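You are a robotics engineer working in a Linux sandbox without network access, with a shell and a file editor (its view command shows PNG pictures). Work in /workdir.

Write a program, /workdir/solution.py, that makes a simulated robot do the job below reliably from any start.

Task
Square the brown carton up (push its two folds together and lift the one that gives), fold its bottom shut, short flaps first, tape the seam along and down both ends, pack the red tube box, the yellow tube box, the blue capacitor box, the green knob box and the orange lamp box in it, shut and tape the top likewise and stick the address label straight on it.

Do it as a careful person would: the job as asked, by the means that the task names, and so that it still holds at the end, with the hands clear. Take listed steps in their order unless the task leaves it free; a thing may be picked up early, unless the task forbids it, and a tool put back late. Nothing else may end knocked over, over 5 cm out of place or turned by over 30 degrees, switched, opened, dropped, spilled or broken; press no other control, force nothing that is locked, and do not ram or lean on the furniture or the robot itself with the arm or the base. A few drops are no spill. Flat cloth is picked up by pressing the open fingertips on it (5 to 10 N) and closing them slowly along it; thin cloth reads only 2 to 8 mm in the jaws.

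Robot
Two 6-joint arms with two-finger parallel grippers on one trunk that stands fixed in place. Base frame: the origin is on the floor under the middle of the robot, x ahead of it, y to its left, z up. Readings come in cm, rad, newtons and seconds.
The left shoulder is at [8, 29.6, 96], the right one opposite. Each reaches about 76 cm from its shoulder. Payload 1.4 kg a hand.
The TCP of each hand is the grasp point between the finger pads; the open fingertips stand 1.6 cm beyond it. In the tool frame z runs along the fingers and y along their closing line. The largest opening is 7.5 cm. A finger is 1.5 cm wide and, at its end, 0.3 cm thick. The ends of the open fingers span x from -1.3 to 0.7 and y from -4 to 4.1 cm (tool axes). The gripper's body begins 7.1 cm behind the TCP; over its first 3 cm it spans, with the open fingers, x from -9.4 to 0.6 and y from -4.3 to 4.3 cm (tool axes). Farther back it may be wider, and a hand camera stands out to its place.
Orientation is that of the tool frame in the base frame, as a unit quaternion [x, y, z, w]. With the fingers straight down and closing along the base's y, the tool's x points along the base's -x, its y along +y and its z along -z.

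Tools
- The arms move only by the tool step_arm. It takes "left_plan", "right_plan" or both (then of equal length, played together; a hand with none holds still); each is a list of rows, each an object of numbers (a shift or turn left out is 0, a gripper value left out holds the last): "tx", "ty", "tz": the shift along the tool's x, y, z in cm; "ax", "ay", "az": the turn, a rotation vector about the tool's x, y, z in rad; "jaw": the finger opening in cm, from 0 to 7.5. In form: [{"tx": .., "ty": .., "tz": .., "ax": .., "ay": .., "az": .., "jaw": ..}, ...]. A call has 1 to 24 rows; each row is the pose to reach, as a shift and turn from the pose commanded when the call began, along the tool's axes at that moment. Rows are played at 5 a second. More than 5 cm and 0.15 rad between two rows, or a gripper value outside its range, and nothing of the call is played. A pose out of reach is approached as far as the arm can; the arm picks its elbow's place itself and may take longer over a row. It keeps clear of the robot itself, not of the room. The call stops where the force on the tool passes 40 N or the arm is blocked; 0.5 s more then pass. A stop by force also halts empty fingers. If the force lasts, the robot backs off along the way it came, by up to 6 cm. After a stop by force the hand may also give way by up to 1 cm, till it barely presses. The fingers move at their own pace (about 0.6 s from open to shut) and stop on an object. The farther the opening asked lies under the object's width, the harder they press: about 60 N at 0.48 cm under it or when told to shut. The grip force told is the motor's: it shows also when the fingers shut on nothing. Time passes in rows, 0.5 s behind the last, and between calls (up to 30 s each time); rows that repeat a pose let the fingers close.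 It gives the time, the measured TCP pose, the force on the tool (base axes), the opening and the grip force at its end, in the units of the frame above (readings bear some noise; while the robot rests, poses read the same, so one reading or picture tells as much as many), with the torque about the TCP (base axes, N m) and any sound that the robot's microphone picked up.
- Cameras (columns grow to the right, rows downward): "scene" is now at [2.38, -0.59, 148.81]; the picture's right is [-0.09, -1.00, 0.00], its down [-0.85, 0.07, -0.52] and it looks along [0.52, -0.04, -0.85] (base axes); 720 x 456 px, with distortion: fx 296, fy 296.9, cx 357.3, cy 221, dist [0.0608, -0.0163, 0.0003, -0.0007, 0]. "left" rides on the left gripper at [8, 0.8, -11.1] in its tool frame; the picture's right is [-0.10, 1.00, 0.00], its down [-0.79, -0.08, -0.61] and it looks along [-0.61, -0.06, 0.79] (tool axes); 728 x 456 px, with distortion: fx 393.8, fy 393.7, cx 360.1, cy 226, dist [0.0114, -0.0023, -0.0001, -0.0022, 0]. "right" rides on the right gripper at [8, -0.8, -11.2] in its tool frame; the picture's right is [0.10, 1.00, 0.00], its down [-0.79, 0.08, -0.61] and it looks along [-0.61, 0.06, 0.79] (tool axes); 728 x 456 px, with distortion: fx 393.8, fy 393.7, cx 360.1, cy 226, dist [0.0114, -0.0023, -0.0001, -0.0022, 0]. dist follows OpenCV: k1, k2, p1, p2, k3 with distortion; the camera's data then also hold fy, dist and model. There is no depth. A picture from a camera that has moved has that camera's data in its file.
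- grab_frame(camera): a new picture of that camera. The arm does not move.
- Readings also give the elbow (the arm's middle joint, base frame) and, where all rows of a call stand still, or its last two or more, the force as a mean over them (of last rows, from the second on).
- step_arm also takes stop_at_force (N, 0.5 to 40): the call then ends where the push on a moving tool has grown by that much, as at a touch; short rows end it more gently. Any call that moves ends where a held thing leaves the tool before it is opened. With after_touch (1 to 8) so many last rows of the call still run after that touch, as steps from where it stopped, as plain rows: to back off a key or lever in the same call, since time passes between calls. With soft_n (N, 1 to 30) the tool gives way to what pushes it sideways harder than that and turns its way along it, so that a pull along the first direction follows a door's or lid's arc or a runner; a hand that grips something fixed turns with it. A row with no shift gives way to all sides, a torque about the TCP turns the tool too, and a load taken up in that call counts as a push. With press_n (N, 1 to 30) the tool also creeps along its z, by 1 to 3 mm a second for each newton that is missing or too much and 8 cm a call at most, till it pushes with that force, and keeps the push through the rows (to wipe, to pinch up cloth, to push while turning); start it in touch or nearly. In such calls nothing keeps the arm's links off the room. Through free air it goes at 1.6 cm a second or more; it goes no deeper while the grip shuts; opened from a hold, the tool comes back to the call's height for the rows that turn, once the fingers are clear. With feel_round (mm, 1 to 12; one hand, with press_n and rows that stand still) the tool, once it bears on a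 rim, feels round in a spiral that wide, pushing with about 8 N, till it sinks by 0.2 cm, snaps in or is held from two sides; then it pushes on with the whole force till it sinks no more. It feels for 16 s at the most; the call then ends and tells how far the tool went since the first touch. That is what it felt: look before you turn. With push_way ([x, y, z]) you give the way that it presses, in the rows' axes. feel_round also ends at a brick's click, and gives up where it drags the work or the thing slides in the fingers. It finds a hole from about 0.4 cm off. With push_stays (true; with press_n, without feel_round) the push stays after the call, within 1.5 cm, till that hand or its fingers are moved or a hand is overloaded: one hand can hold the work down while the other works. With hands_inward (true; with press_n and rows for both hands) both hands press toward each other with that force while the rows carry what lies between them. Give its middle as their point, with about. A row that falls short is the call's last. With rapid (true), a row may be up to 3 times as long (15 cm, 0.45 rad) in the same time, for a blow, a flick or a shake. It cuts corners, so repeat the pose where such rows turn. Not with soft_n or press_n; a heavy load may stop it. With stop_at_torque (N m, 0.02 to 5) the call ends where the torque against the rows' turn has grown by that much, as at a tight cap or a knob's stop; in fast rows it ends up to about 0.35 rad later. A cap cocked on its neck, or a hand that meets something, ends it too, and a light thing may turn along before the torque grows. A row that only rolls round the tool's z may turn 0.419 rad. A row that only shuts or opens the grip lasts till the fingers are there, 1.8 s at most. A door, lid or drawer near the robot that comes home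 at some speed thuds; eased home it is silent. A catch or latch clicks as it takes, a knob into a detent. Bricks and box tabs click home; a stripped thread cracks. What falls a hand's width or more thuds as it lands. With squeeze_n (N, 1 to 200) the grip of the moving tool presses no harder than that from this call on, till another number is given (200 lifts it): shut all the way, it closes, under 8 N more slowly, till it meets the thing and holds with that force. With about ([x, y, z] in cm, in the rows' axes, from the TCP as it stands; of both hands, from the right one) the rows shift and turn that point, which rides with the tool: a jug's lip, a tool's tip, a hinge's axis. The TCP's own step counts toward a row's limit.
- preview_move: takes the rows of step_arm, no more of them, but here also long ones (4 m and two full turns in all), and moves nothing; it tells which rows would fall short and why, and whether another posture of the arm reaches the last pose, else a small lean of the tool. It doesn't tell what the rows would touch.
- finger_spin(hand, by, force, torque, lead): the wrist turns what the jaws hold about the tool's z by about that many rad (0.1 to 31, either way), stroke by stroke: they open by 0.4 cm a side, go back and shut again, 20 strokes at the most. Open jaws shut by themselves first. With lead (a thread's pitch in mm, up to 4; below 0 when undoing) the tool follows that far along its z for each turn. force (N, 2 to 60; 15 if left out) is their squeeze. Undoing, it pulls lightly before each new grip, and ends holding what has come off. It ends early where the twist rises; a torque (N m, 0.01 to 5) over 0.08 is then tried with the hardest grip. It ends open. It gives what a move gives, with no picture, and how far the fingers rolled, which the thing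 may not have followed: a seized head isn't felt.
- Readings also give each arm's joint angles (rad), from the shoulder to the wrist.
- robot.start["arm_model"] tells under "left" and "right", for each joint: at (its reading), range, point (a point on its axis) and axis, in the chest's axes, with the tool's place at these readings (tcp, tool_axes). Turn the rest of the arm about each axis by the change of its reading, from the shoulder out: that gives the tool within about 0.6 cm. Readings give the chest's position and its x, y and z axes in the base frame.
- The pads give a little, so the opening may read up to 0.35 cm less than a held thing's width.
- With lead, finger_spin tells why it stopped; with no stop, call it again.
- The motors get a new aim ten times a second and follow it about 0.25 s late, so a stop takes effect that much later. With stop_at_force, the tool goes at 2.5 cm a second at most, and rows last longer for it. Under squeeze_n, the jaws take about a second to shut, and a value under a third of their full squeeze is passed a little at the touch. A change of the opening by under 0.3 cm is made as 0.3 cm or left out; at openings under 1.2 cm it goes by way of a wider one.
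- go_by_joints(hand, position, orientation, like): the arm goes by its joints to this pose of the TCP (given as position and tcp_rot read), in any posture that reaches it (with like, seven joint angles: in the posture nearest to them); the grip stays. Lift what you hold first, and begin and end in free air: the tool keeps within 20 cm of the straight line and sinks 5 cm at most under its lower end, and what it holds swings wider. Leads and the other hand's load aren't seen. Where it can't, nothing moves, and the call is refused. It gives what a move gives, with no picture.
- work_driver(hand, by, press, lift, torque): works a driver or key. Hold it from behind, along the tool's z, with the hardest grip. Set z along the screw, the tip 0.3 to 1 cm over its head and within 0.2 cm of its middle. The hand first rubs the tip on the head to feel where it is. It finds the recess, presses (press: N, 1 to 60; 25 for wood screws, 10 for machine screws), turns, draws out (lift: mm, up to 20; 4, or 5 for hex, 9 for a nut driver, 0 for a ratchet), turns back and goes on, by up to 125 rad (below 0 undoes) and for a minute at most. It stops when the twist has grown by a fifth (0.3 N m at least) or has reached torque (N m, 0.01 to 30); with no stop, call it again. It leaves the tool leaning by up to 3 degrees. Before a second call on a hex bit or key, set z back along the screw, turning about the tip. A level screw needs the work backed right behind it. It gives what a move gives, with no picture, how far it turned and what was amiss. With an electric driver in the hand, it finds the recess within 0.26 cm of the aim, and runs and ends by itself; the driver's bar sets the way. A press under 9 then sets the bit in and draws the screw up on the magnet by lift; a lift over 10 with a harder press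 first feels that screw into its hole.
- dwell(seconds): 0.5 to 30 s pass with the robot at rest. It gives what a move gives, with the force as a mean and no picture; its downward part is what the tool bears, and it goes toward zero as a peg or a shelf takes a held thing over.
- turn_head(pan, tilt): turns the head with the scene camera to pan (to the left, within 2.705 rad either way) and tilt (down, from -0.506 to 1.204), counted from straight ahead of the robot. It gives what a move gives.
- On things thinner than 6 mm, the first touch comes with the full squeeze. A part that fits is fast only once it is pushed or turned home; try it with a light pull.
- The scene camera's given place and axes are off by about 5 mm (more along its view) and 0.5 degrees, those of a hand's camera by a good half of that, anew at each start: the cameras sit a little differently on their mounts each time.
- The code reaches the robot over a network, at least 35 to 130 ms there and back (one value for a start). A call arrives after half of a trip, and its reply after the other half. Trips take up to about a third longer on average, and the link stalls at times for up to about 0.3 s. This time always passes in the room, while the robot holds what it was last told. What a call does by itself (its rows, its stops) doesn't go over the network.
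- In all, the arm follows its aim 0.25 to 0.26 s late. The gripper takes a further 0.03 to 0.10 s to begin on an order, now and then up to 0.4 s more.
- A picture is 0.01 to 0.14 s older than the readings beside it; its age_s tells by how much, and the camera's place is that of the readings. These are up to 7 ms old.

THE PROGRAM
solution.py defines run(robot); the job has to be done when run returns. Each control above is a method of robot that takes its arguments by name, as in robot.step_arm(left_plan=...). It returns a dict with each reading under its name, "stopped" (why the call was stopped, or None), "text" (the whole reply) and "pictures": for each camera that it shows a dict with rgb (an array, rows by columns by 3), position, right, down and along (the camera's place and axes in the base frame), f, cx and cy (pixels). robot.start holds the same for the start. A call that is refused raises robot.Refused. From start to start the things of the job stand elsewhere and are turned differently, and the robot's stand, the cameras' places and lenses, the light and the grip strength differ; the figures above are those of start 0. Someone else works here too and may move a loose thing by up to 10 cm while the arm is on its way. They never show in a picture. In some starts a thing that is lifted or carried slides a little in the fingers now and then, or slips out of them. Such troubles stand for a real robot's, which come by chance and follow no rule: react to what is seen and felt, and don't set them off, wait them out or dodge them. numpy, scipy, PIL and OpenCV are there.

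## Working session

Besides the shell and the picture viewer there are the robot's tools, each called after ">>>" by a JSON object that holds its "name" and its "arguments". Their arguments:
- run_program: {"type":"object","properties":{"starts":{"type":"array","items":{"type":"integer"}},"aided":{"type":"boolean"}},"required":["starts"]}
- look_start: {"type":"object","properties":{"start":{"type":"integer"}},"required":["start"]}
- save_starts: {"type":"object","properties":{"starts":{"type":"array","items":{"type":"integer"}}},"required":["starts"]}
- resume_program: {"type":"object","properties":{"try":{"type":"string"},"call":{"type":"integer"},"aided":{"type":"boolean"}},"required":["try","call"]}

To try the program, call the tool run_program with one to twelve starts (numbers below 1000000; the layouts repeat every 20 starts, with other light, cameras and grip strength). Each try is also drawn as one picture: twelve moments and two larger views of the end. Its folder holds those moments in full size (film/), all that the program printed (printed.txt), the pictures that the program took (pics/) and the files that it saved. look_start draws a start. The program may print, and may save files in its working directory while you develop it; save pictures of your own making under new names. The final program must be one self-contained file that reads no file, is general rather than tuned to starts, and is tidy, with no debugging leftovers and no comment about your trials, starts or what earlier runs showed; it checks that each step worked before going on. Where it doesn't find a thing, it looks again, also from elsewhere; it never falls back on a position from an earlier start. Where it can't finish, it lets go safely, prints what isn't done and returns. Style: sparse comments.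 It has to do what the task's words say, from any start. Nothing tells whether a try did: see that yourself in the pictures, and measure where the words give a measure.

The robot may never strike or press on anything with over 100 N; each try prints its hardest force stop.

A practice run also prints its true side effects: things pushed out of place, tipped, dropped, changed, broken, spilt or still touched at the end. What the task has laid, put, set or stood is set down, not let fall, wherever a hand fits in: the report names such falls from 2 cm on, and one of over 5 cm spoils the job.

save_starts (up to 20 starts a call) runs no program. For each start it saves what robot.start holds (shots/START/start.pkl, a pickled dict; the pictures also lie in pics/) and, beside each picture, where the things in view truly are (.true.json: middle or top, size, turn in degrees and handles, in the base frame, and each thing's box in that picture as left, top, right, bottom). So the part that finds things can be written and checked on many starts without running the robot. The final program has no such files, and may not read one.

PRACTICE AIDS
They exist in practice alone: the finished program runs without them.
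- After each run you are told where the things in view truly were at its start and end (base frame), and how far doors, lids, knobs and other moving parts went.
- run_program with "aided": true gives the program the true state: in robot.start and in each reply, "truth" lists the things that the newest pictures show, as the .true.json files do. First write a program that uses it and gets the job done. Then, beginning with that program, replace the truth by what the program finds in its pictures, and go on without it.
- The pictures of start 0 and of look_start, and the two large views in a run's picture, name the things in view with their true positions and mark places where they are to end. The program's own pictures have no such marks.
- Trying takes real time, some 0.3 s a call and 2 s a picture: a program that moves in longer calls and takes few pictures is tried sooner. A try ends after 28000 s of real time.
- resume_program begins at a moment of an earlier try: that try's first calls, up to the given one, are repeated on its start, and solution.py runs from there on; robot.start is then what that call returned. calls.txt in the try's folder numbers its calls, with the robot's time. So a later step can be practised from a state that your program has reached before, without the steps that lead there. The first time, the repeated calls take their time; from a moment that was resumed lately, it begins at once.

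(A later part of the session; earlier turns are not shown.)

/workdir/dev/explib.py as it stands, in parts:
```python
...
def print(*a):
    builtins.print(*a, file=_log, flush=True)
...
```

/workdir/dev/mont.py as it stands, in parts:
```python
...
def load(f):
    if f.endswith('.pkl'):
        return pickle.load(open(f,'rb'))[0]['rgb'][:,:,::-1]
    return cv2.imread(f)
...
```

View /workdir/tmp/a.png

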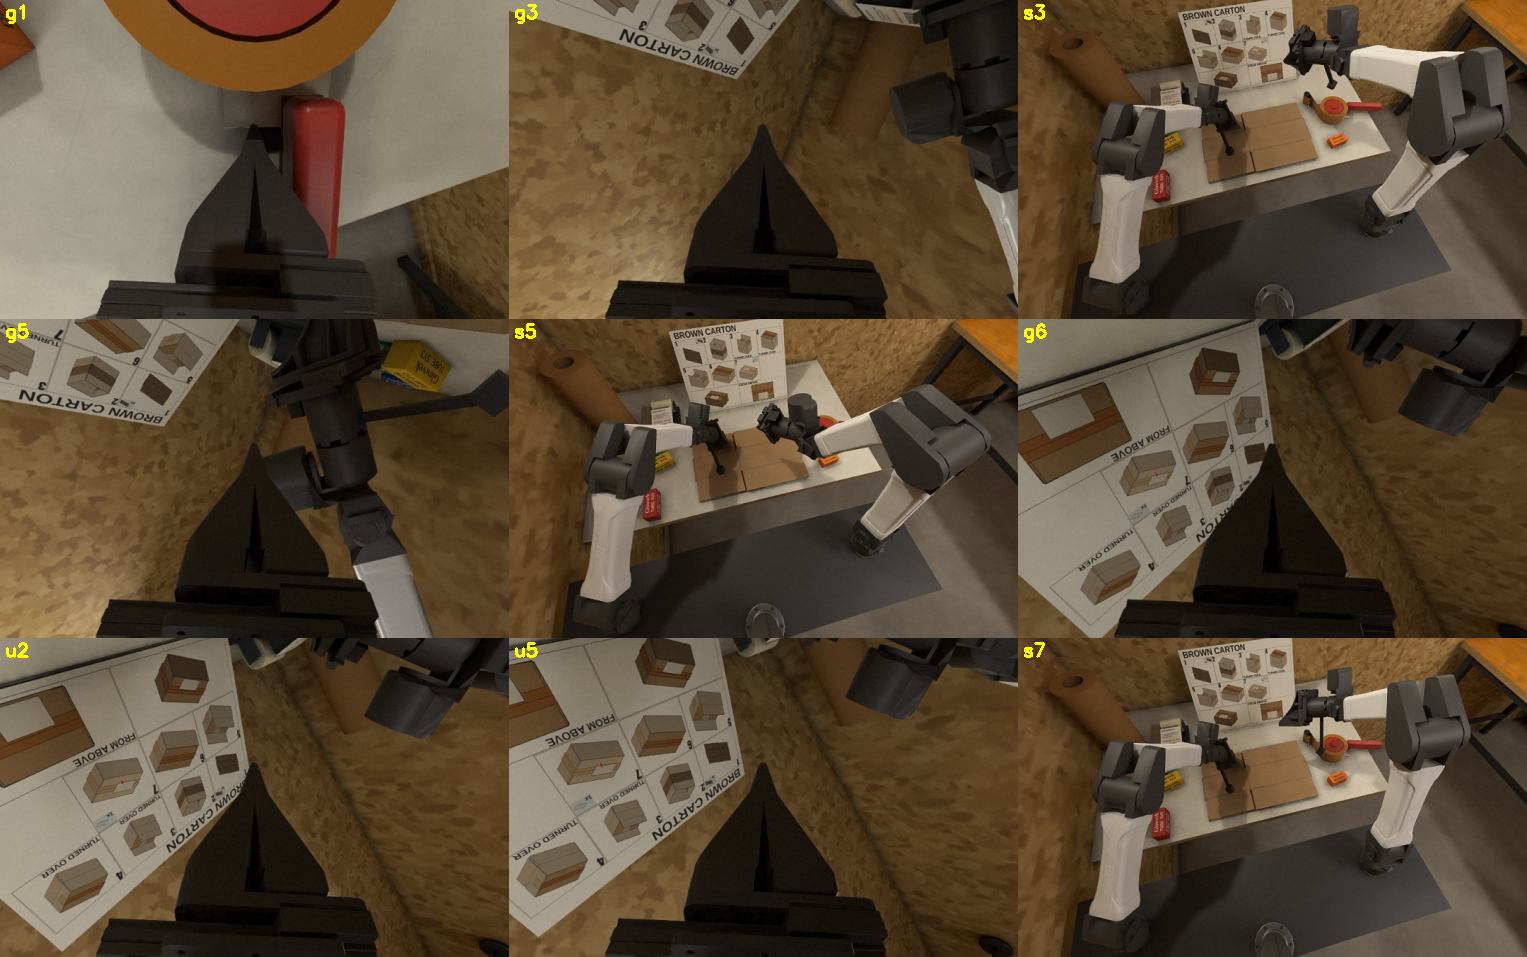

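```bash
cd /workdir; ls; ls runs | tail -20
```

```text
__pycache__
dev
pics
runs
shots
solution.py
src
start0
tmp
002_start12
003_start0
004_start0
005_start0
006_start14
007_start14
008_start14
009_start10
009_start30
009_start50
010_start10
011_start10
012_start10
013_start10
014_start10
015_start10
016_start10
017_start10
```

```bash
cd /workdir; cat src/a_geom.py; cat src/b_arm.py
```

```text
import cv2
import numpy as np
from scipy.ndimage import map_coordinates
from scipy.optimize import least_squares
from scipy.spatial.transform import Rotation

X, Y, Z = np.eye(3)
DOWN = np.diag([-1.0, 1.0, -1.0])
TIP = 1.6


class Failed(Exception):
    pass


def vec(*v):
    return np.array(v, float)


def unit(v):
    return np.asarray(v, float) / np.linalg.norm(v)


def turn(v):
    return Rotation.from_rotvec(v).as_matrix()


def rotvec(R):
    return Rotation.from_matrix(R).as_rotvec()


def rx(deg):
    c, s = np.cos(np.radians(deg)), np.sin(np.radians(deg))
    return np.array([[1, 0, 0], [0, c, -s], [0, s, c]])


def ry(deg):
    c, s = np.cos(np.radians(deg)), np.sin(np.radians(deg))
    return np.array([[c, 0, s], [0, 1, 0], [-s, 0, c]])


def rz(deg):
    c, s = np.cos(np.radians(deg)), np.sin(np.radians(deg))
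    return np.array([[c, -s, 0], [s, c, 0], [0, 0, 1]])


def axes(z, x=None, y=None):
    """Frame with this z and the nearest x or y."""
    z = unit(z)
    if x is not None:
        y = unit(np.cross(z, x))
    x = unit(np.cross(y, z))
    return np.column_stack([x, np.cross(z, x), z])


def wrap(deg, period=360):
    return (deg + period / 2) % period - period / 2


def tip(point, R):
    """Tool pose that puts the fingertips at a point."""
    return np.asarray(point, float) - TIP * R[:, 2], R


def between(a, b, cm, rad):
    """Poses from a (left out) to b in steps of at most cm and rad."""
    v = rotvec(b[1] @ a[1].T)
    n = int(max(1, np.ceil(np.linalg.norm(b[0] - a[0]) / cm), np.ceil(np.linalg.norm(v) / rad)))
    return [(a[0] + (b[0] - a[0]) * k / n, turn(v * k / n) @ a[1]) for k in range(1, n + 1)]


# ---------------------------------------------------------------- arms

UPPER, FORE, BEND, WRIST = 26.4, 25.225, 0.2404, 7.38
HAND = vec(4.4, 0, 16.68)
LIMITS = np.array([[-2.58, 3.01], [-1.53, 2.05], [0.45, 3.05], [-1.535, 1.535], [0.04, 3.10], [-2.059, 2.059]])
FRICTION = np.radians([0.38, 1.35, 1.0, 1.15, 1.25, 1.15])
DROOP = np.radians([0, -0.15, -0.2, 0, 0, 0])
STIFFNESS = vec(80, 80, 80, 10, 10, 10)
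HOME = vec(-0.35, 0.0, 1.75, 1.2, 1.57, -0.35)


class Arm:
    """Joint angles are as read; poses are true ones, that is, corrected by self.offset."""

    def __init__(self, side):
        self.side = side
        self.sign = -1 if side == 'left' else 1
        self.base = vec(6, -30 * self.sign, 96)
        self.offset = np.zeros(6)
        self.trim = np.zeros(6)
        self.way = np.zeros(6)
        self.load = None

    def chain(self, q):
        s, d = self.sign, np.degrees(q)
        R1 = rz(s * d[0])
        shoulder = self.base + 2 * R1[:, 0]
        elbow = shoulder + UPPER * R1 @ ry(d[1])[:, 2]
        pitch = elbow + FORE * R1 @ ry(d[1] + d[2] - np.degrees(BEND))[:, 2]
        R4 = R1 @ ry(d[1] + d[2] + d[3])
        wrist = pitch + WRIST * R4[:, 2]
        R = R4 @ rx(s * (d[4] - 90)) @ rz(s * d[5])
        points = np.array([self.base, shoulder, elbow, pitch, wrist, wrist])
        spins = np.array([s * Z, R1[:, 1], R1[:, 1], R1[:, 1], s * R4[:, 0], s * R[:, 2]])
        return wrist + R @ HAND, R, points, spins

    def pose(self, q=None):
        return self.chain((self.q if q is None else q) + self.offset)[:2]

    def solve(self, P, R):
        """Joints for a pose and their least distance from a limit (negative: out of reach)."""
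        s = self.sign
        w = P - R @ HAND - self.base
        yaw = np.arctan2(w[1], w[0])
        M = rz(-np.degrees(yaw)) @ R
        lean = np.arctan2(M[0, 2], M[2, 2])
        r, h = np.hypot(w[0], w[1]) - 2 - WRIST * np.sin(lean), w[2] - WRIST * np.cos(lean)
        c = (r * r + h * h - UPPER ** 2 - FORE ** 2) / (2 * UPPER * FORE)
        bend = np.arccos(np.clip(c, -1, 1))
        q2 = np.arctan2(r, h) - np.arctan2(FORE * np.sin(bend), UPPER + FORE * np.cos(bend))
        q4 = wrap(lean - q2 - bend - BEND, 2 * np.pi)
        q = vec(s * yaw, q2, bend + BEND, q4, np.pi / 2 - s * np.arcsin(np.clip(M[1, 2], -1, 1)),
                s * np.arctan2(M[1, 0], M[1, 1])) - self.offset
        return q, min((q - LIMITS[:, 0]).min(), (LIMITS[:, 1] - q).min()) - max(0, c - 1)

    def joints(self, P, R):
        q, room = self.solve(P, R)
        if room < 0:
            raise Failed(f'the {self.side} hand cannot reach {np.round(P)}')
        return q

    def yielding(self, q, force, point):
        """How far the joints give while the tool exerts a force at a point of its own frame."""
        P, R, points, spins = self.chain(q + self.offset)
        return (np.cross(P + R @ point - points, force) * spins).sum(1) / 100 / STIFFNESS

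    def command(self, q):
        """Motor aim that brings the joints to q against friction and load."""
        step = q - self.goal
        self.way = np.where(np.abs(step) > 5e-4, np.sign(step), self.way)
        self.goal = q
        aim = q + FRICTION * self.way + DROOP + self.trim
        if self.load is not None:
            aim = aim + self.yielding(q, *self.load)
        return np.clip(aim, LIMITS[:, 0] - vec(0, 0, 0.1, 0, 0, 0), LIMITS[:, 1])

    def read(self, reply):
        k = self.side + '_'
        self.q = np.delete(reply[k + 'joint angles'], 2)
        self.force = np.array(reply[k + 'contact_force'])
        self.width = reply[k + 'grip_width']

    def rest(self):
        self.aim, self.goal = self.q.copy(), self.q.copy()
        self.way, self.trim = np.zeros(6), np.zeros(6)

    @property
    def target(self):
        return self.pose(self.goal)

    @property
    def tip(self):
        P, R = self.pose()
        return P + TIP * R[:, 2]


class Body:
    def __init__(self, robot):
        self.robot = robot
        self.left, self.right = self.arms = Arm('left'), Arm('right')
        self.note(robot.start)
        for arm in self.arms:
            arm.rest()

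    def note(self, reply):
        for arm in self.arms:
            arm.read(reply)
        return reply

    def drive(self, aims, jaws=None, **options):
        """Plays lists of motor aims; gives the reason of a stop, if any."""
        n = max(map(len, aims.values()))
        rows = {arm: [arm.aim] for arm in aims}
        for k in range(n):
            ends = {arm: (rows[arm][-1], a[min(k, len(a) - 1)]) for arm, a in aims.items()}
            parts = 1
            for arm, (a, b) in ends.items():
                (P0, R0), (P1, R1) = arm.chain(a)[:2], arm.chain(b)[:2]
                parts = max(parts, int(np.linalg.norm(P1 - P0) / 4.7) + 1,
                            int(np.linalg.norm(rotvec(R0.T @ R1)) / 0.143) + 1)
            for arm, (a, b) in ends.items():
                rows[arm] += [a + (b - a) * (i + 1) / parts for i in range(parts)]
        for first in range(1, len(next(iter(rows.values()))), 24):
            plans = {}
            for arm, qs in rows.items():
                P0, R0 = arm.chain(arm.aim)[:2]
                plan = plans[arm.side + '_plan'] = []
                for q in qs[first:first + 24]:
                    P, R = arm.chain(q)[:2]
                    values = np.r_[R0.T @ (P - P0), rotvec(R0.T @ R)].tolist()
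                    plan.append(dict(zip(('tx', 'ty', 'tz', 'ax', 'ay', 'az'), values)))
                    if jaws and arm in jaws:
                        plan[-1]['jaw'] = float(jaws[arm])
                    arm.aim = q
            stopped = self.note(self.robot.step_arm(**plans, **options))['stopped']
            if stopped:
                for arm in aims:
                    arm.rest()
                return stopped

    def follow(self, paths, jaws=None, **options):
        """Moves the hands through lists of poses, one pose a row."""
        joints = {arm: [arm.joints(*pose) for pose in path] for arm, path in paths.items()}
        return self.drive({arm: [arm.command(q) for q in qs] for arm, qs in joints.items()}, jaws, **options)

    def move(self, arm, *poses, speed=2.5, jaw=None, **options):
        """Straight lines through the poses, at about speed cm a row."""
        path = [arm.target]
        for pose in poses:
            path += between(path[-1], pose, speed, min(0.12, 0.06 * speed))
        return self.follow({arm: path[1:]}, None if jaw is None else {arm: jaw}, **options)

    def shift(self, arm, by, **options):
        P, R = arm.target
        return self.move(arm, (P + by, R), **options)

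    def swing(self, goals, jaws=None):
        """Moves arms to joint goals along straight lines in joint space."""
        n = int(max(np.abs(q - arm.goal) @ vec(12, 11, 9, 7, 6, 6) for arm, q in goals.items())) + 1
        return self.drive({arm: [arm.command(q) for q in np.linspace(arm.goal, goal, n + 1)[1:]]
                           for arm, goal in goals.items()}, jaws)

    def settle(self, *arms, rounds=2):
        """Removes what is left of the joints' lag, in free air."""
        for _ in range(rounds):
            aims = {}
            for arm in arms:
                miss = arm.goal - arm.q
                off = np.abs(miss) > np.radians([0.08, 0.12, 0.12, 0.25, 0.3, 0.6])
                if off.any():
                    arm.trim = arm.trim + miss * off * np.where(miss * arm.way < 0, 0.5, 1)
                    arm.way = np.where(off, np.sign(miss), arm.way)
                    aims[arm] = [arm.command(arm.goal)]
            if aims:
                self.drive(aims)

    def jaw(self, arm, opening, **options):
        return self.drive({arm: [arm.aim]}, {arm: opening}, **options)

    def jump(self, arm, q):
        """Goes by joints, which also fixes the commanded pose absolutely."""
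        P, R = arm.chain(q)[:2]
        self.note(self.robot.go_by_joints(hand=arm.side, position=P.tolist(), like=np.insert(q, 2, 0).tolist(),
                                          orientation=Rotation.from_matrix(R).as_quat().tolist()))
        arm.rest()
        arm.aim = q.copy()
```

```bash
cd /workdir; cat dev/devlib.py; cat dev/mk.sh; cat dev/lg.sh; cat dev/env.py; cat dev/e12.py; cat dev/e14.py
```

```text
# ---- dev helpers
import pickle, builtins
np.set_printoptions(precision=2, suppress=True, linewidth=170)
_log = open('log.txt', 'w')
def log(*a):
    builtins.print(*a, file=_log, flush=True)
class Spy:
    def __init__(s, robot, n=0):
        s.r, s.n, s.start, s.Refused = robot, n, robot.start, robot.Refused
        s.truth = {}; s.last = robot.start; s.eat(robot.start)
    def eat(s, r):
        t = r.get('truth')
        if t:
            t = t['things'] if isinstance(t, dict) else t
            s.seen = {x['name']: x for x in t}; s.truth.update(s.seen)
    def __getattr__(s, k):
        def f(**kw):
            r = getattr(s.r, k)(**kw); s.n += 1; s.eat(r); s.last = r
            if r.get('stopped'): log('#%d STOP' % s.n, k, r['stopped'])
            if 'sound' in r.get('text', '') or 'heard' in r.get('text', ''): log('#%d' % s.n, [l for l in r['text'].split('\n') if 'sound' in l or 'heard' in l])
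            return r
        return f
def show(b, *arms, tag=''):
    for a in arms:
        P, R = a.pose(); P1, R1 = a.target
        log('#%d' % b.robot.n, tag, a.side[0].upper(), 'tip', a.tip.round(1), 'err', (a.tip - P1 - TIP * R1[:, 2]).round(1), np.degrees(rotvec(R @ R1.T)).round(0), 'f', a.force.round(0), 'w %.2f' % a.width)
def pic(b, cam, name=None):
    r = b.robot.grab_frame(camera=cam); p = r['pictures'][cam]
    if name: pickle.dump((p, r.get('truth'), {a.side: (a.q, a.offset, a.width) for a in b.arms}), open(name + '.pkl', 'wb'))
    return p
def angles(b, tag=''):
    t = b.robot.seen; c = t.get('brown carton')
    log('  ', tag, 'CARTON', c and (c['centre'], c['yaw'], c['tilt']), ' '.join('%s=%.1f' % (''.join(w[0] for w in n.split()[2:]), x['now']) for n, x in sorted(t.items()) if 'now' in x))
OFF10 = {'left': np.radians([1.2, -1.1, 1.7, -3.3, 1.8, 0.3]), 'right': np.radians([-0.45, 1.1, -1.3, 2.1, 1.1, 4.8])}
def snap(b, name, **extra):
    st = {a.side: {k: v for k, v in a.__dict__.items()} for a in b.arms}
    pickle.dump((b.robot.n, st, extra), open('snap_%s.pkl' % name, 'wb')); log('SNAP', name, 'call', b.robot.n)
def begin(robot):
    if SNAP:
        import base64
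        n, st, extra = pickle.loads(base64.b64decode(SNAP))
        b = Body.__new__(Body); b.robot = Spy(robot, n); b.left, b.right = b.arms = Arm('left'), Arm('right')
        for a in b.arms: a.__dict__.update(st[a.side])
        b.extra = extra
        return b
    b = Body(Spy(robot))
    for a in b.arms:
        a.offset = OFF10[a.side]; b.jump(a, HOME)
    return b
def ramp(b, loads, n=8):
    aims = {a: [] for a in loads}
    for a, F in loads.items():
        F0 = a.load[0] if a.load else np.zeros(3)
        for k in range(1, n + 1):
            a.load = (F0 + (np.array(F) - F0) * k / n, vec(0, 0, TIP))
            aims[a].append(a.command(a.goal))
    return b.drive(aims)
def cframe(b):
    c = b.robot.truth['brown carton']
    return vec(c['centre'][0], c['centre'][1], 74), rz(c['yaw'] + 90)
#!/bin/bash
# mk.sh exp.py [snapfile]
cd /workdir; { cat src/a_*.py src/b_*.py dev/devlib.py; if [ -n "$2" ]; then echo "SNAP='$(base64 -w0 $2)'"; else echo SNAP=None; fi; cat dev/$1; } > solution.py; python3 -m py_compile solution.py
#!/bin/bash
cd /workdir; cat $(ls -d runs/* | tail -1)/log.txt | cut -c1-220
import glob,pickle,sys
for f in sorted(glob.glob('/workdir/src/[ab]_*.py')): exec(open(f).read())
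np.set_printoptions(precision=2, suppress=True, linewidth=170)
L,R=Arm('left'),Arm('right')
def lastrun(): return sorted(glob.glob('/workdir/runs/*'))[-1]
def ld(n,d=None): return pickle.load(open(f'{d or lastrun()}/{n}.pkl','rb'))
def run(robot):
    b = begin(robot); L, R = b.arms
    b.robot.truth = b.extra['truth']
    O, W = cframe(b)
    A, C = O + W @ [0, 12, 0], O + W @ [0, -29, 0]
    RL, RR = rx(-35) @ ry(-10) @ DOWN, rx(38) @ ry(-10) @ DOWN
    b.swing({L: L.joints(*tip(A + [0, 1.5, 8], RL)), R: R.joints(*tip(C + [0, -1.5, 8], RR))})
    b.move(L, tip(A + [0, 1.5, 1.5], RL)); b.move(R, tip(C + [0, -1.5, 1.5], RR)); b.settle(L, R)
    for a in (L, R):
        b.shift(a, vec(0, 0, -2), speed=0.4); show(b, a, tag='down')
    zl, zr = L.tip[2], R.tip[2]
    b.move(L, tip([A[0], A[1] + 0.2, zl - 0.3], RL), speed=0.4)
    b.move(R, tip([C[0], C[1] - 1.5, zr + 0.6], RR), speed=0.4); b.settle(R)
    b.move(R, tip([C[0], C[1] + 0.3, zr + 0.6], RR), speed=0.4); show(b, L, R)
    ramp(b, {L: [0, -6, -6], R: [0, 6, 0]}); show(b, L, R, tag='6N')
    c0 = R.tip
    b.shift(R, vec(0, 0, 2), speed=0.4)
    ramp(b, {L: [0, -14, -8], R: [0, 14, 0]}); show(b, L, R)
    def arc(t0, t1):
        aims = {L: [], R: []}
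        for t in np.arange(t0 + 2.5, t1 + 0.1, 2.5):
            F = np.interp(t, [8, 30], [14, 6]); s, c = np.sin(np.radians(t)), np.cos(np.radians(t))
            P = c0 + [0, 17 * (1 - c), 17 * s - 0.6]
            u = unit(A - P) * [0, 1, 1]
            R.load = (u * F, vec(0, 0, TIP)); L.load = (vec(0, -u[1] * F, -4), vec(0, 0, TIP))
            aims[R].append(R.command(R.joints(*tip(P, RR))))
            aims[L].append(L.command(L.joints(*tip(A + [0, 0.2, zl - 74.3], RL))))
        b.drive(aims); show(b, L, R, tag='arc%d' % t1); pic(b, 'scene', 's%d' % t1); angles(b)
    arc(7.5, 85)
    def arc2(t0, t1, F=4):
        aims = []
        for t in np.linspace(t0, t1, int(abs(t1 - t0) / 3) + 1)[1:]:
            s, c = np.sin(np.radians(t)), np.cos(np.radians(t))
            R.load = (vec(0, F * 0.25 * (t < 120), -F), vec(0, 0, TIP))
            aims.append(R.command(R.joints(*tip(c0 + [0, 17 * (1 - c), 17 * s - 0.6], RR))))
        b.drive({R: aims}); show(b, R, tag='arc%d' % t1); pic(b, 'scene', 's%d' % t1); angles(b)
    ramp(b, {L: [0, -2, -4], R: [0, 2.5, -8]}); show(b, L, R)
    ramp(b, {L: [0, 0, 0]}); L.load = None
    b.shift(L, vec(0, 3, 4), speed=0.7); pic(b, 'scene', 's85'); angles(b); b.shift(L, vec(-5, 15, 18))
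    snap(b, 'sq90', truth=b.robot.truth, c0=c0)
    arc2(85, 110, 8); arc2(110, 130, 6); arc2(130, 150, 4)
    ramp(b, {R: [0, 0, 0]}); arc2(150, 130, 0); arc2(130, 110, 0); arc2(110, 90, 0); arc2(90, 70, 0); arc2(70, 50, 0)
    R.load = None
    b.shift(R, vec(0, -5, 3), speed=0.6); pic(b, 'scene', 'b0'); angles(b)
    snap(b, 'free', truth=b.robot.truth)
RO = vec(14.15, -5.05, 0)
gp, gr = vec(-3.6, -1.7, -0.5), ry(-20) @ rz(180) @ DOWN
def gpose(c, tilt, yaw=135):
    t = rz(yaw) @ X
    Rg = turn(np.radians(tilt) * np.cross(Z, t)) @ np.column_stack([-Z, -t, np.cross(Z, t)])
    return c + Rg @ (gp - RO), Rg @ gr
def rep(b, tag):
    R = b.right; P, Q = R.pose(); Rg = Q @ gr.T
    log('#%d' % b.robot.n, tag, 'roller', (P + Rg @ (RO - gp)).round(1), 'rot', np.degrees(rotvec(Q @ R.target[1].T)).round(0), 'f', R.force.round(0), 'w', R.width)
def run(robot):
    b = begin(robot); L, R = b.arms
    G0, GR = vec(53.4, -43.3, 76.9), rz(10)
    g1, r1 = vec(-6.3, -1.7, 0), ry(-20) @ DOWN
    P, Q = G0 + GR @ g1, GR @ r1
    b.swing({R: R.joints(P - 8 * Q[:, 2], Q), L: L.joints(*tip([54, -2, 84], rx(-30) @ ry(-25) @ DOWN))}, {R: 5.5})
    b.move(R, (P, Q), speed=1); b.settle(R); b.jaw(R, 0)
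    b.move(L, tip([54, -2, 74.6], L.target[1]), speed=1); ramp(b, {L: [0, 0, -8]})
    R.load = (vec(0, 0, 4), r1.T @ (vec(3, 0, 0) - g1))
    G1, GR1 = vec(47, -45, 76.9), rz(65)
    b.move(R, (P + 6 * Z, Q), (G1 + GR1 @ g1 + 6 * Z, GR1 @ r1), (G1 + GR1 @ g1, GR1 @ r1), speed=1.5); R.load = None
    b.shift(R, vec(0, 0, -0.2)); b.jaw(R, 5.5); b.shift(R, vec(0, 0, 9))
    P, Q = G1 + GR1 @ gp, GR1 @ gr
    b.swing({R: R.joints(P + 8 * Z, Q)}); pic(b, 'right', 'g0'); log(b.robot.seen.get('red tape gun'))
    b.move(R, (P, Q), speed=1); b.settle(R); b.jaw(R, 0); show(b, R); pic(b, 'right', 'g1')
    R.load = (vec(0, 0, 4), gr.T @ (vec(3, 0, 0) - gp))
    b.shift(R, vec(0, 0, 7), speed=1.5); b.shift(R, vec(-10, 2, 10)); R.trim *= 0
    t = rz(135) @ X; S = vec(56, -22, 0)
    b.swing({R: R.joints(*gpose(S + 84 * Z, 15))}); show(b, R); b.settle(R, rounds=3); show(b, R); log('trim', np.degrees(R.trim), 'unit', np.degrees(R.yielding(R.q, *R.load)))
    pic(b, 'right', 'g3'); log(b.robot.seen.get('red tape gun')); pic(b, 'scene', 's3'); rep(b, 'up')
    snap(b, 'gun')
    for z in (78, 77, 76, 75, 74):
        b.move(R, gpose(S + z * Z, 15), speed=0.5); rep(b, 'z%d' % z)
    for d in (3, 6, 9, 12):
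        b.move(R, gpose(S + d * t + 74 * Z, 15), speed=0.7); rep(b, 'd%d' % d)
    pic(b, 'right', 'g5'); pic(b, 'scene', 's5'); log(list(b.robot.seen))
    snap(b, 'laid')
    for a in (0, -15, -30):
        b.move(R, gpose(S + 12 * t + 75 * Z, a), speed=1); rep(b, 't%d' % a)
    pic(b, 'right', 'g6')
    for k in range(1, 6):
        b.move(R, gpose(S + (12 + 0.7 * k) * t + (75.5 + 1.2 * k) * Z, -30), speed=0.5); rep(b, 'lift%d' % k); pic(b, 'right', 'u%d' % k)
    pic(b, 'scene', 's7')
```

View /workdir/start0/pics/000_scene.png

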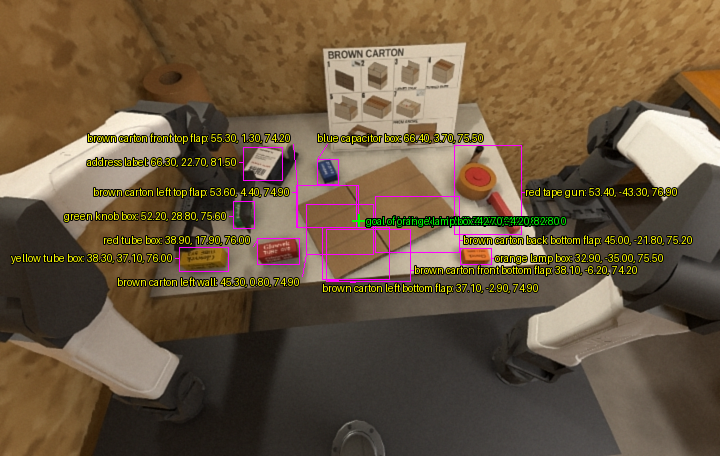

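```bash
cd /workdir; dev/lg.sh; ls runs/017_start10 runs/017_start10/pics runs/017_start10/film; cat dev/mont.py; python3 -c "
import json
d=json.load(open('shots/10/pics/000_scene.true.json'))
for t in (d['things'] if isinstance(d,dict) else d): print(t)
"
```

```text
{'name': 'red tape gun', 'centre': [47.4, -45.0, 76.9], 'size': [30.7, 12.5, 5.8], 'yaw': 66.0, 'tilt': 0, 'foot_top_z': [74.0, 79.8], 'handles': [[45.1, -54.3, 76.9]]}
#30  R tip [ 48.4 -47.9  73.5] err [ 1.2  0.6 -1.4] [ 0. -2.  1.] f [-1. -4. 19.] w 0.00
#35  R tip [ 57.7 -19.5 105.6] err [1.1 0.2 4.1] [-0. -8.  1.] f [ 7. -0.  1.] w 0.00
#38  R tip [ 56.3 -19.6 101.1] err [-0.2  0.2 -0.4] [0. 1. 0.] f [-9. -0. -2.] w 0.00
trim [0.   1.51 0.99 5.51 0.08 0.41] unit [ 0.   -1.41 -1.27 -4.68 -0.5  -0.96]
None
#40 up roller [ 55.5 -21.8  83.6] rot [0. 1. 0.] f [-9. -0. -2.] w 0.0
SNAP gun call 40
#41 z78 roller [ 55.6 -21.6  77.8] rot [0. 1. 1.] f [ 1. -1.  3.] w 0.0
#42 z77 roller [ 55.7 -21.6  76.8] rot [0. 1. 1.] f [ 0. -2.  4.] w 0.0
#43 z76 roller [ 55.6 -21.5  75.8] rot [0. 1. 1.] f [ 1. -0.  3.] w 0.0
#44 z75 roller [ 55.4 -21.5  74.7] rot [1. 1. 1.] f [-1.  0.  4.] w 0.0
#45 z74 roller [ 55.4 -21.5  73.6] rot [1. 1. 1.] f [ 0. -1.  4.] w 0.0
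#46 d3 roller [ 53.6 -20.   73.7] rot [-0.  1. -0.] f [ 8.  0. -2.] w 0.0
#47 d6 roller [ 51.6 -18.2  73.8] rot [-1.  1. -0.] f [ 8. -1. -2.] w 0.0
#48 d9 roller [ 49.5 -15.8  73.9] rot [-0.  0. -0.] f [ 6.  1. -2.] w 0.0
#49 d12 roller [ 47.6 -13.8  73.9] rot [-0.  0. -0.] f [ 6.  1. -2.] w 0.0
['brown carton', 'red tube box', 'brown carton inside', 'yellow tube box', 'blue capacitor box', 'green knob box', 'orange lamp box', 'address label', 'brown carton front top flap', 'brown carton left top flap', 'brown c
SNAP laid call 51
#52 t0 roller [ 47.  -13.4  74.7] rot [0. 1. 0.] f [-7.  0. -0.] w 0.0
#53 t-15 roller [ 45.9 -13.1  74.8] rot [1. 3. 1.] f [-7.  1.  0.] w 0.0
#54 t-30 roller [ 45.1 -12.8  75.4] rot [2. 5. 0.] f [-9.  3.  1.] w 0.0
#56 lift1 roller [ 44.6 -12.3  77.1] rot [2. 5. 0.] f [ 8. -2. -3.] w 0.0
#58 lift2 roller [ 44.2 -11.7  78.2] rot [2. 5. 1.] f [ 7. -1. -2.] w 0.0
#60 lift3 roller [ 43.7 -11.3  79.5] rot [2. 5. 0.] f [ 7. -1. -3.] w 0.0
#62 lift4 roller [ 43.2 -10.8  80.7] rot [2. 5. 0.] f [ 7. -2. -2.] w 0.0
#64 lift5 roller [ 42.9 -10.4  81.9] rot [2. 5. 0.] f [ 8. -2. -2.] w 0.0
runs/017_start10:
calls.txt
film
film.png
g0.pkl
g1.pkl
g3.pkl
g5.pkl
g6.pkl
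log.txt
pics
printed.txt
s3.pkl
s5.pkl
s7.pkl
snap_gun.pkl
snap_laid.pkl
solution.py
u1.pkl
u2.pkl
u3.pkl
u4.pkl
u5.pkl

runs/017_start10/film:
00_31s.png
01_31s.png
02_41s.png
03_50s.png
04_59s.png
05_72s.png
06_78s.png
07_84s.png
08_89s.png
09_92s.png
10_103s.png
11_103s.png

runs/017_start10/pics:
019_scene.json
019_scene.png
036_right.json
036_right.png
041_right.json
041_right.png
052_right.json
052_right.png
053_scene.json
053_scene.png
065_right.json
065_right.png
066_scene.json
066_scene.png
070_right.json
070_right.png
073_right.json
073_right.png
075_right.json
075_right.png
077_right.json
077_right.png
079_right.json
079_right.png
081_right.json
081_right.png
082_scene.json
082_scene.png
import sys, cv2, numpy as np, pickle
def load(f):
    if f.endswith('.pkl'):
        return pickle.load(open(f,'rb'))[0]['rgb'][:,:,::-1]
    return cv2.imread(f)
out, cols, sc = sys.argv[1], int(sys.argv[2]), float(sys.argv[3])
ims=[]
for f in sys.argv[4:]:
    im=load(f); im=cv2.resize(im,(int(728*sc),int(456*sc)),interpolation=cv2.INTER_AREA if sc<1 else cv2.INTER_CUBIC)
    cv2.putText(im,f.split('/')[-1][:-4],(5,18),0,0.6,(0,255,255),2)
    ims.append(im)
while len(ims)%cols: ims.append(np.zeros_like(ims[0]))
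cv2.imwrite(out,np.vstack([np.hstack(ims[i:i+cols]) for i in range(0,len(ims),cols)]))
{'name': 'brown carton', 'centre': [49.0, -0.7, 74.2], 'size': [24.0, 10.1, 0.4], 'yaw': -90.0, 'tilt': 0, 'foot_top_z': [74.0, 74.3]}
{'name': 'red tube box', 'centre': [36.5, 17.1, 76.0], 'size': [4.0, 10.0, 4.0], 'yaw': -71.0, 'tilt': 0, 'foot_top_z': [74.0, 78.0], 'box': [230, 232, 267, 278]}
{'name': 'brown carton inside', 'top': [44.5, -0.7, 82.8], 'size': [22.8, 15.8], 'yaw': -90.0}
{'name': 'yellow tube box', 'centre': [49.8, 18.7, 76.0], 'size': [4.0, 10.0, 4.0], 'yaw': -156.0, 'tilt': 0, 'foot_top_z': [74.0, 78.0], 'box': [214, 192, 260, 230]}
{'name': 'blue capacitor box', 'centre': [56.7, 34.2, 75.5], 'size': [4.5, 7.0, 3.0], 'yaw': 75.0, 'tilt': 0, 'foot_top_z': [74.0, 77.0]}
{'name': 'green knob box', 'centre': [59.4, 24.4, 75.6], 'size': [5.0, 7.0, 3.2], 'yaw': -100.0, 'tilt': 0, 'foot_top_z': [74.0, 77.2], 'box': [218, 180, 225, 200]}
{'name': 'orange lamp box', 'centre': [38.5, -36.7, 75.5], 'size': [3.5, 6.5, 3.0], 'yaw': -170.0, 'tilt': 0, 'foot_top_z': [74.0, 77.0], 'box': [436, 189, 467, 214]}
{'name': 'address label', 'centre': [68.5, 20.8, 81.5], 'size': [7.6, 11.4, 0.0], 'yaw': -90.0, 'tilt': 0, 'foot_top_z': [81.4, 81.6], 'box': [201, 126, 233, 156]}
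{'name': 'brown carton back bottom flap', 'centre': [39.6, -17.7, 75.2], 'handles': [[36.1, -21.6, 75.2]], 'moves': 'turns', 'axis': [0.0, -1.0, 0.0], 'pivot': [43.9, -17.7, 75.2], 'now': 0.0, 'shut_open': [90.0, 0.0], 'box': [336, 191, 430, 239]}
{'name': 'brown carton front bottom flap', 'centre': [39.6, -0.7, 74.2], 'handles': [[36.1, 3.2, 74.2]], 'moves': 'turns', 'axis': [0.0, 1.0, 0.0], 'pivot': [43.9, -0.7, 74.2], 'now': 0.0, 'shut_open': [90.0, 0.0], 'box': [276, 212, 367, 256]}
{'name': 'brown carton left bottom flap', 'centre': [40.0, 2.8, 74.9], 'handles': [[36.5, 0.1, 75.0]], 'moves': 'turns', 'axis': [0.0, -1.0, 0.03], 'pivot': [44.3, 2.8, 74.9], 'now': 0.0, 'shut_open': [90.0, 0.0], 'box': [271, 209, 340, 254]}
{'name': 'brown carton back wall', 'centre': [49.0, -17.7, 75.2], 'moves': 'turns', 'axis': [-1.0, 0.0, 0.0], 'pivot': [49.0, -29.7, 75.0], 'now': 178.0, 'shut_open': [90.0, 0.0], 'box': [326, 162, 420, 210]}
{'name': 'brown carton left wall', 'centre': [49.0, 2.8, 74.9], 'moves': 'turns', 'axis': [-1.0, 0.0, 0.0], 'pivot': [49.0, -5.7, 75.0], 'now': 2.0, 'shut_open': [90.0, 0.0], 'box': [266, 180, 334, 225]}
{'name': 'brown carton back top flap', 'centre': [58.4, -17.7, 75.2], 'handles': [[61.9, -17.7, 75.2]], 'moves': 'turns', 'axis': [0.0, 1.0, 0.0], 'pivot': [54.1, -17.7, 75.2], 'now': 0.0, 'shut_open': [90.0, 0.0], 'box': [321, 141, 407, 179]}
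{'name': 'brown carton left top flap', 'centre': [58.0, 2.8, 74.9], 'handles': [[61.5, 2.8, 74.9]], 'moves': 'turns', 'axis': [0.0, 1.0, -0.03], 'pivot': [53.7, 2.8, 74.9], 'now': 0.0, 'shut_open': [90.0, 0.0], 'box': [263, 158, 326, 195]}
{'name': 'brown carton front top flap', 'centre': [58.4, -0.7, 74.2], 'handles': [[61.9, -0.7, 74.2]], 'moves': 'turns', 'axis': [0.0, -1.0, 0.0], 'pivot': [54.1, -0.7, 74.2], 'now': 0.0, 'shut_open': [90.0, 0.0], 'box': [269, 158, 327, 181]}
```

```bash
cd /workdir; python3 dev/mont.py tmp/m.png 2 1 runs/017_start10/g0.pkl runs/017_start10/g1.pkl runs/017_start10/film/03_50s.png runs/017_start10/film/04_59s.png; cat runs/017_start10/calls.txt | head -40
```

```text
1 1.2 s go_by_joints
2 2.6 s go_by_joints
3 7.9 s step_arm
4 9.3 s step_arm
5 12.8 s step_arm
6 17.8 s step_arm
7 19.2 s step_arm
8 21.7 s step_arm
9 23.9 s step_arm
10 26.1 s step_arm
11 29.4 s step_arm
12 30.6 s step_arm
13 30.6 s grab_frame
14 35.8 s step_arm
15 38.2 s step_arm
16 38.9 s step_arm
17 39.7 s step_arm
18 40.8 s step_arm
19 43.4 s step_arm
20 45.6 s step_arm
21 50.1 s step_arm
22 50.9 s step_arm
23 51.9 s step_arm
24 53.4 s step_arm
25 58.6 s step_arm
26 58.6 s grab_frame
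27 60.8 s step_arm
28 61.5 s step_arm
29 62.3 s step_arm
30 63.5 s step_arm
31 63.5 s grab_frame
32 65.3 s step_arm
33 67.0 s step_arm
34 72.4 s step_arm
35 76.0 s step_arm
36 76.9 s step_arm
37 77.7 s step_arm
38 78.4 s step_arm
39 78.5 s grab_frame
40 78.5 s grab_frame
```

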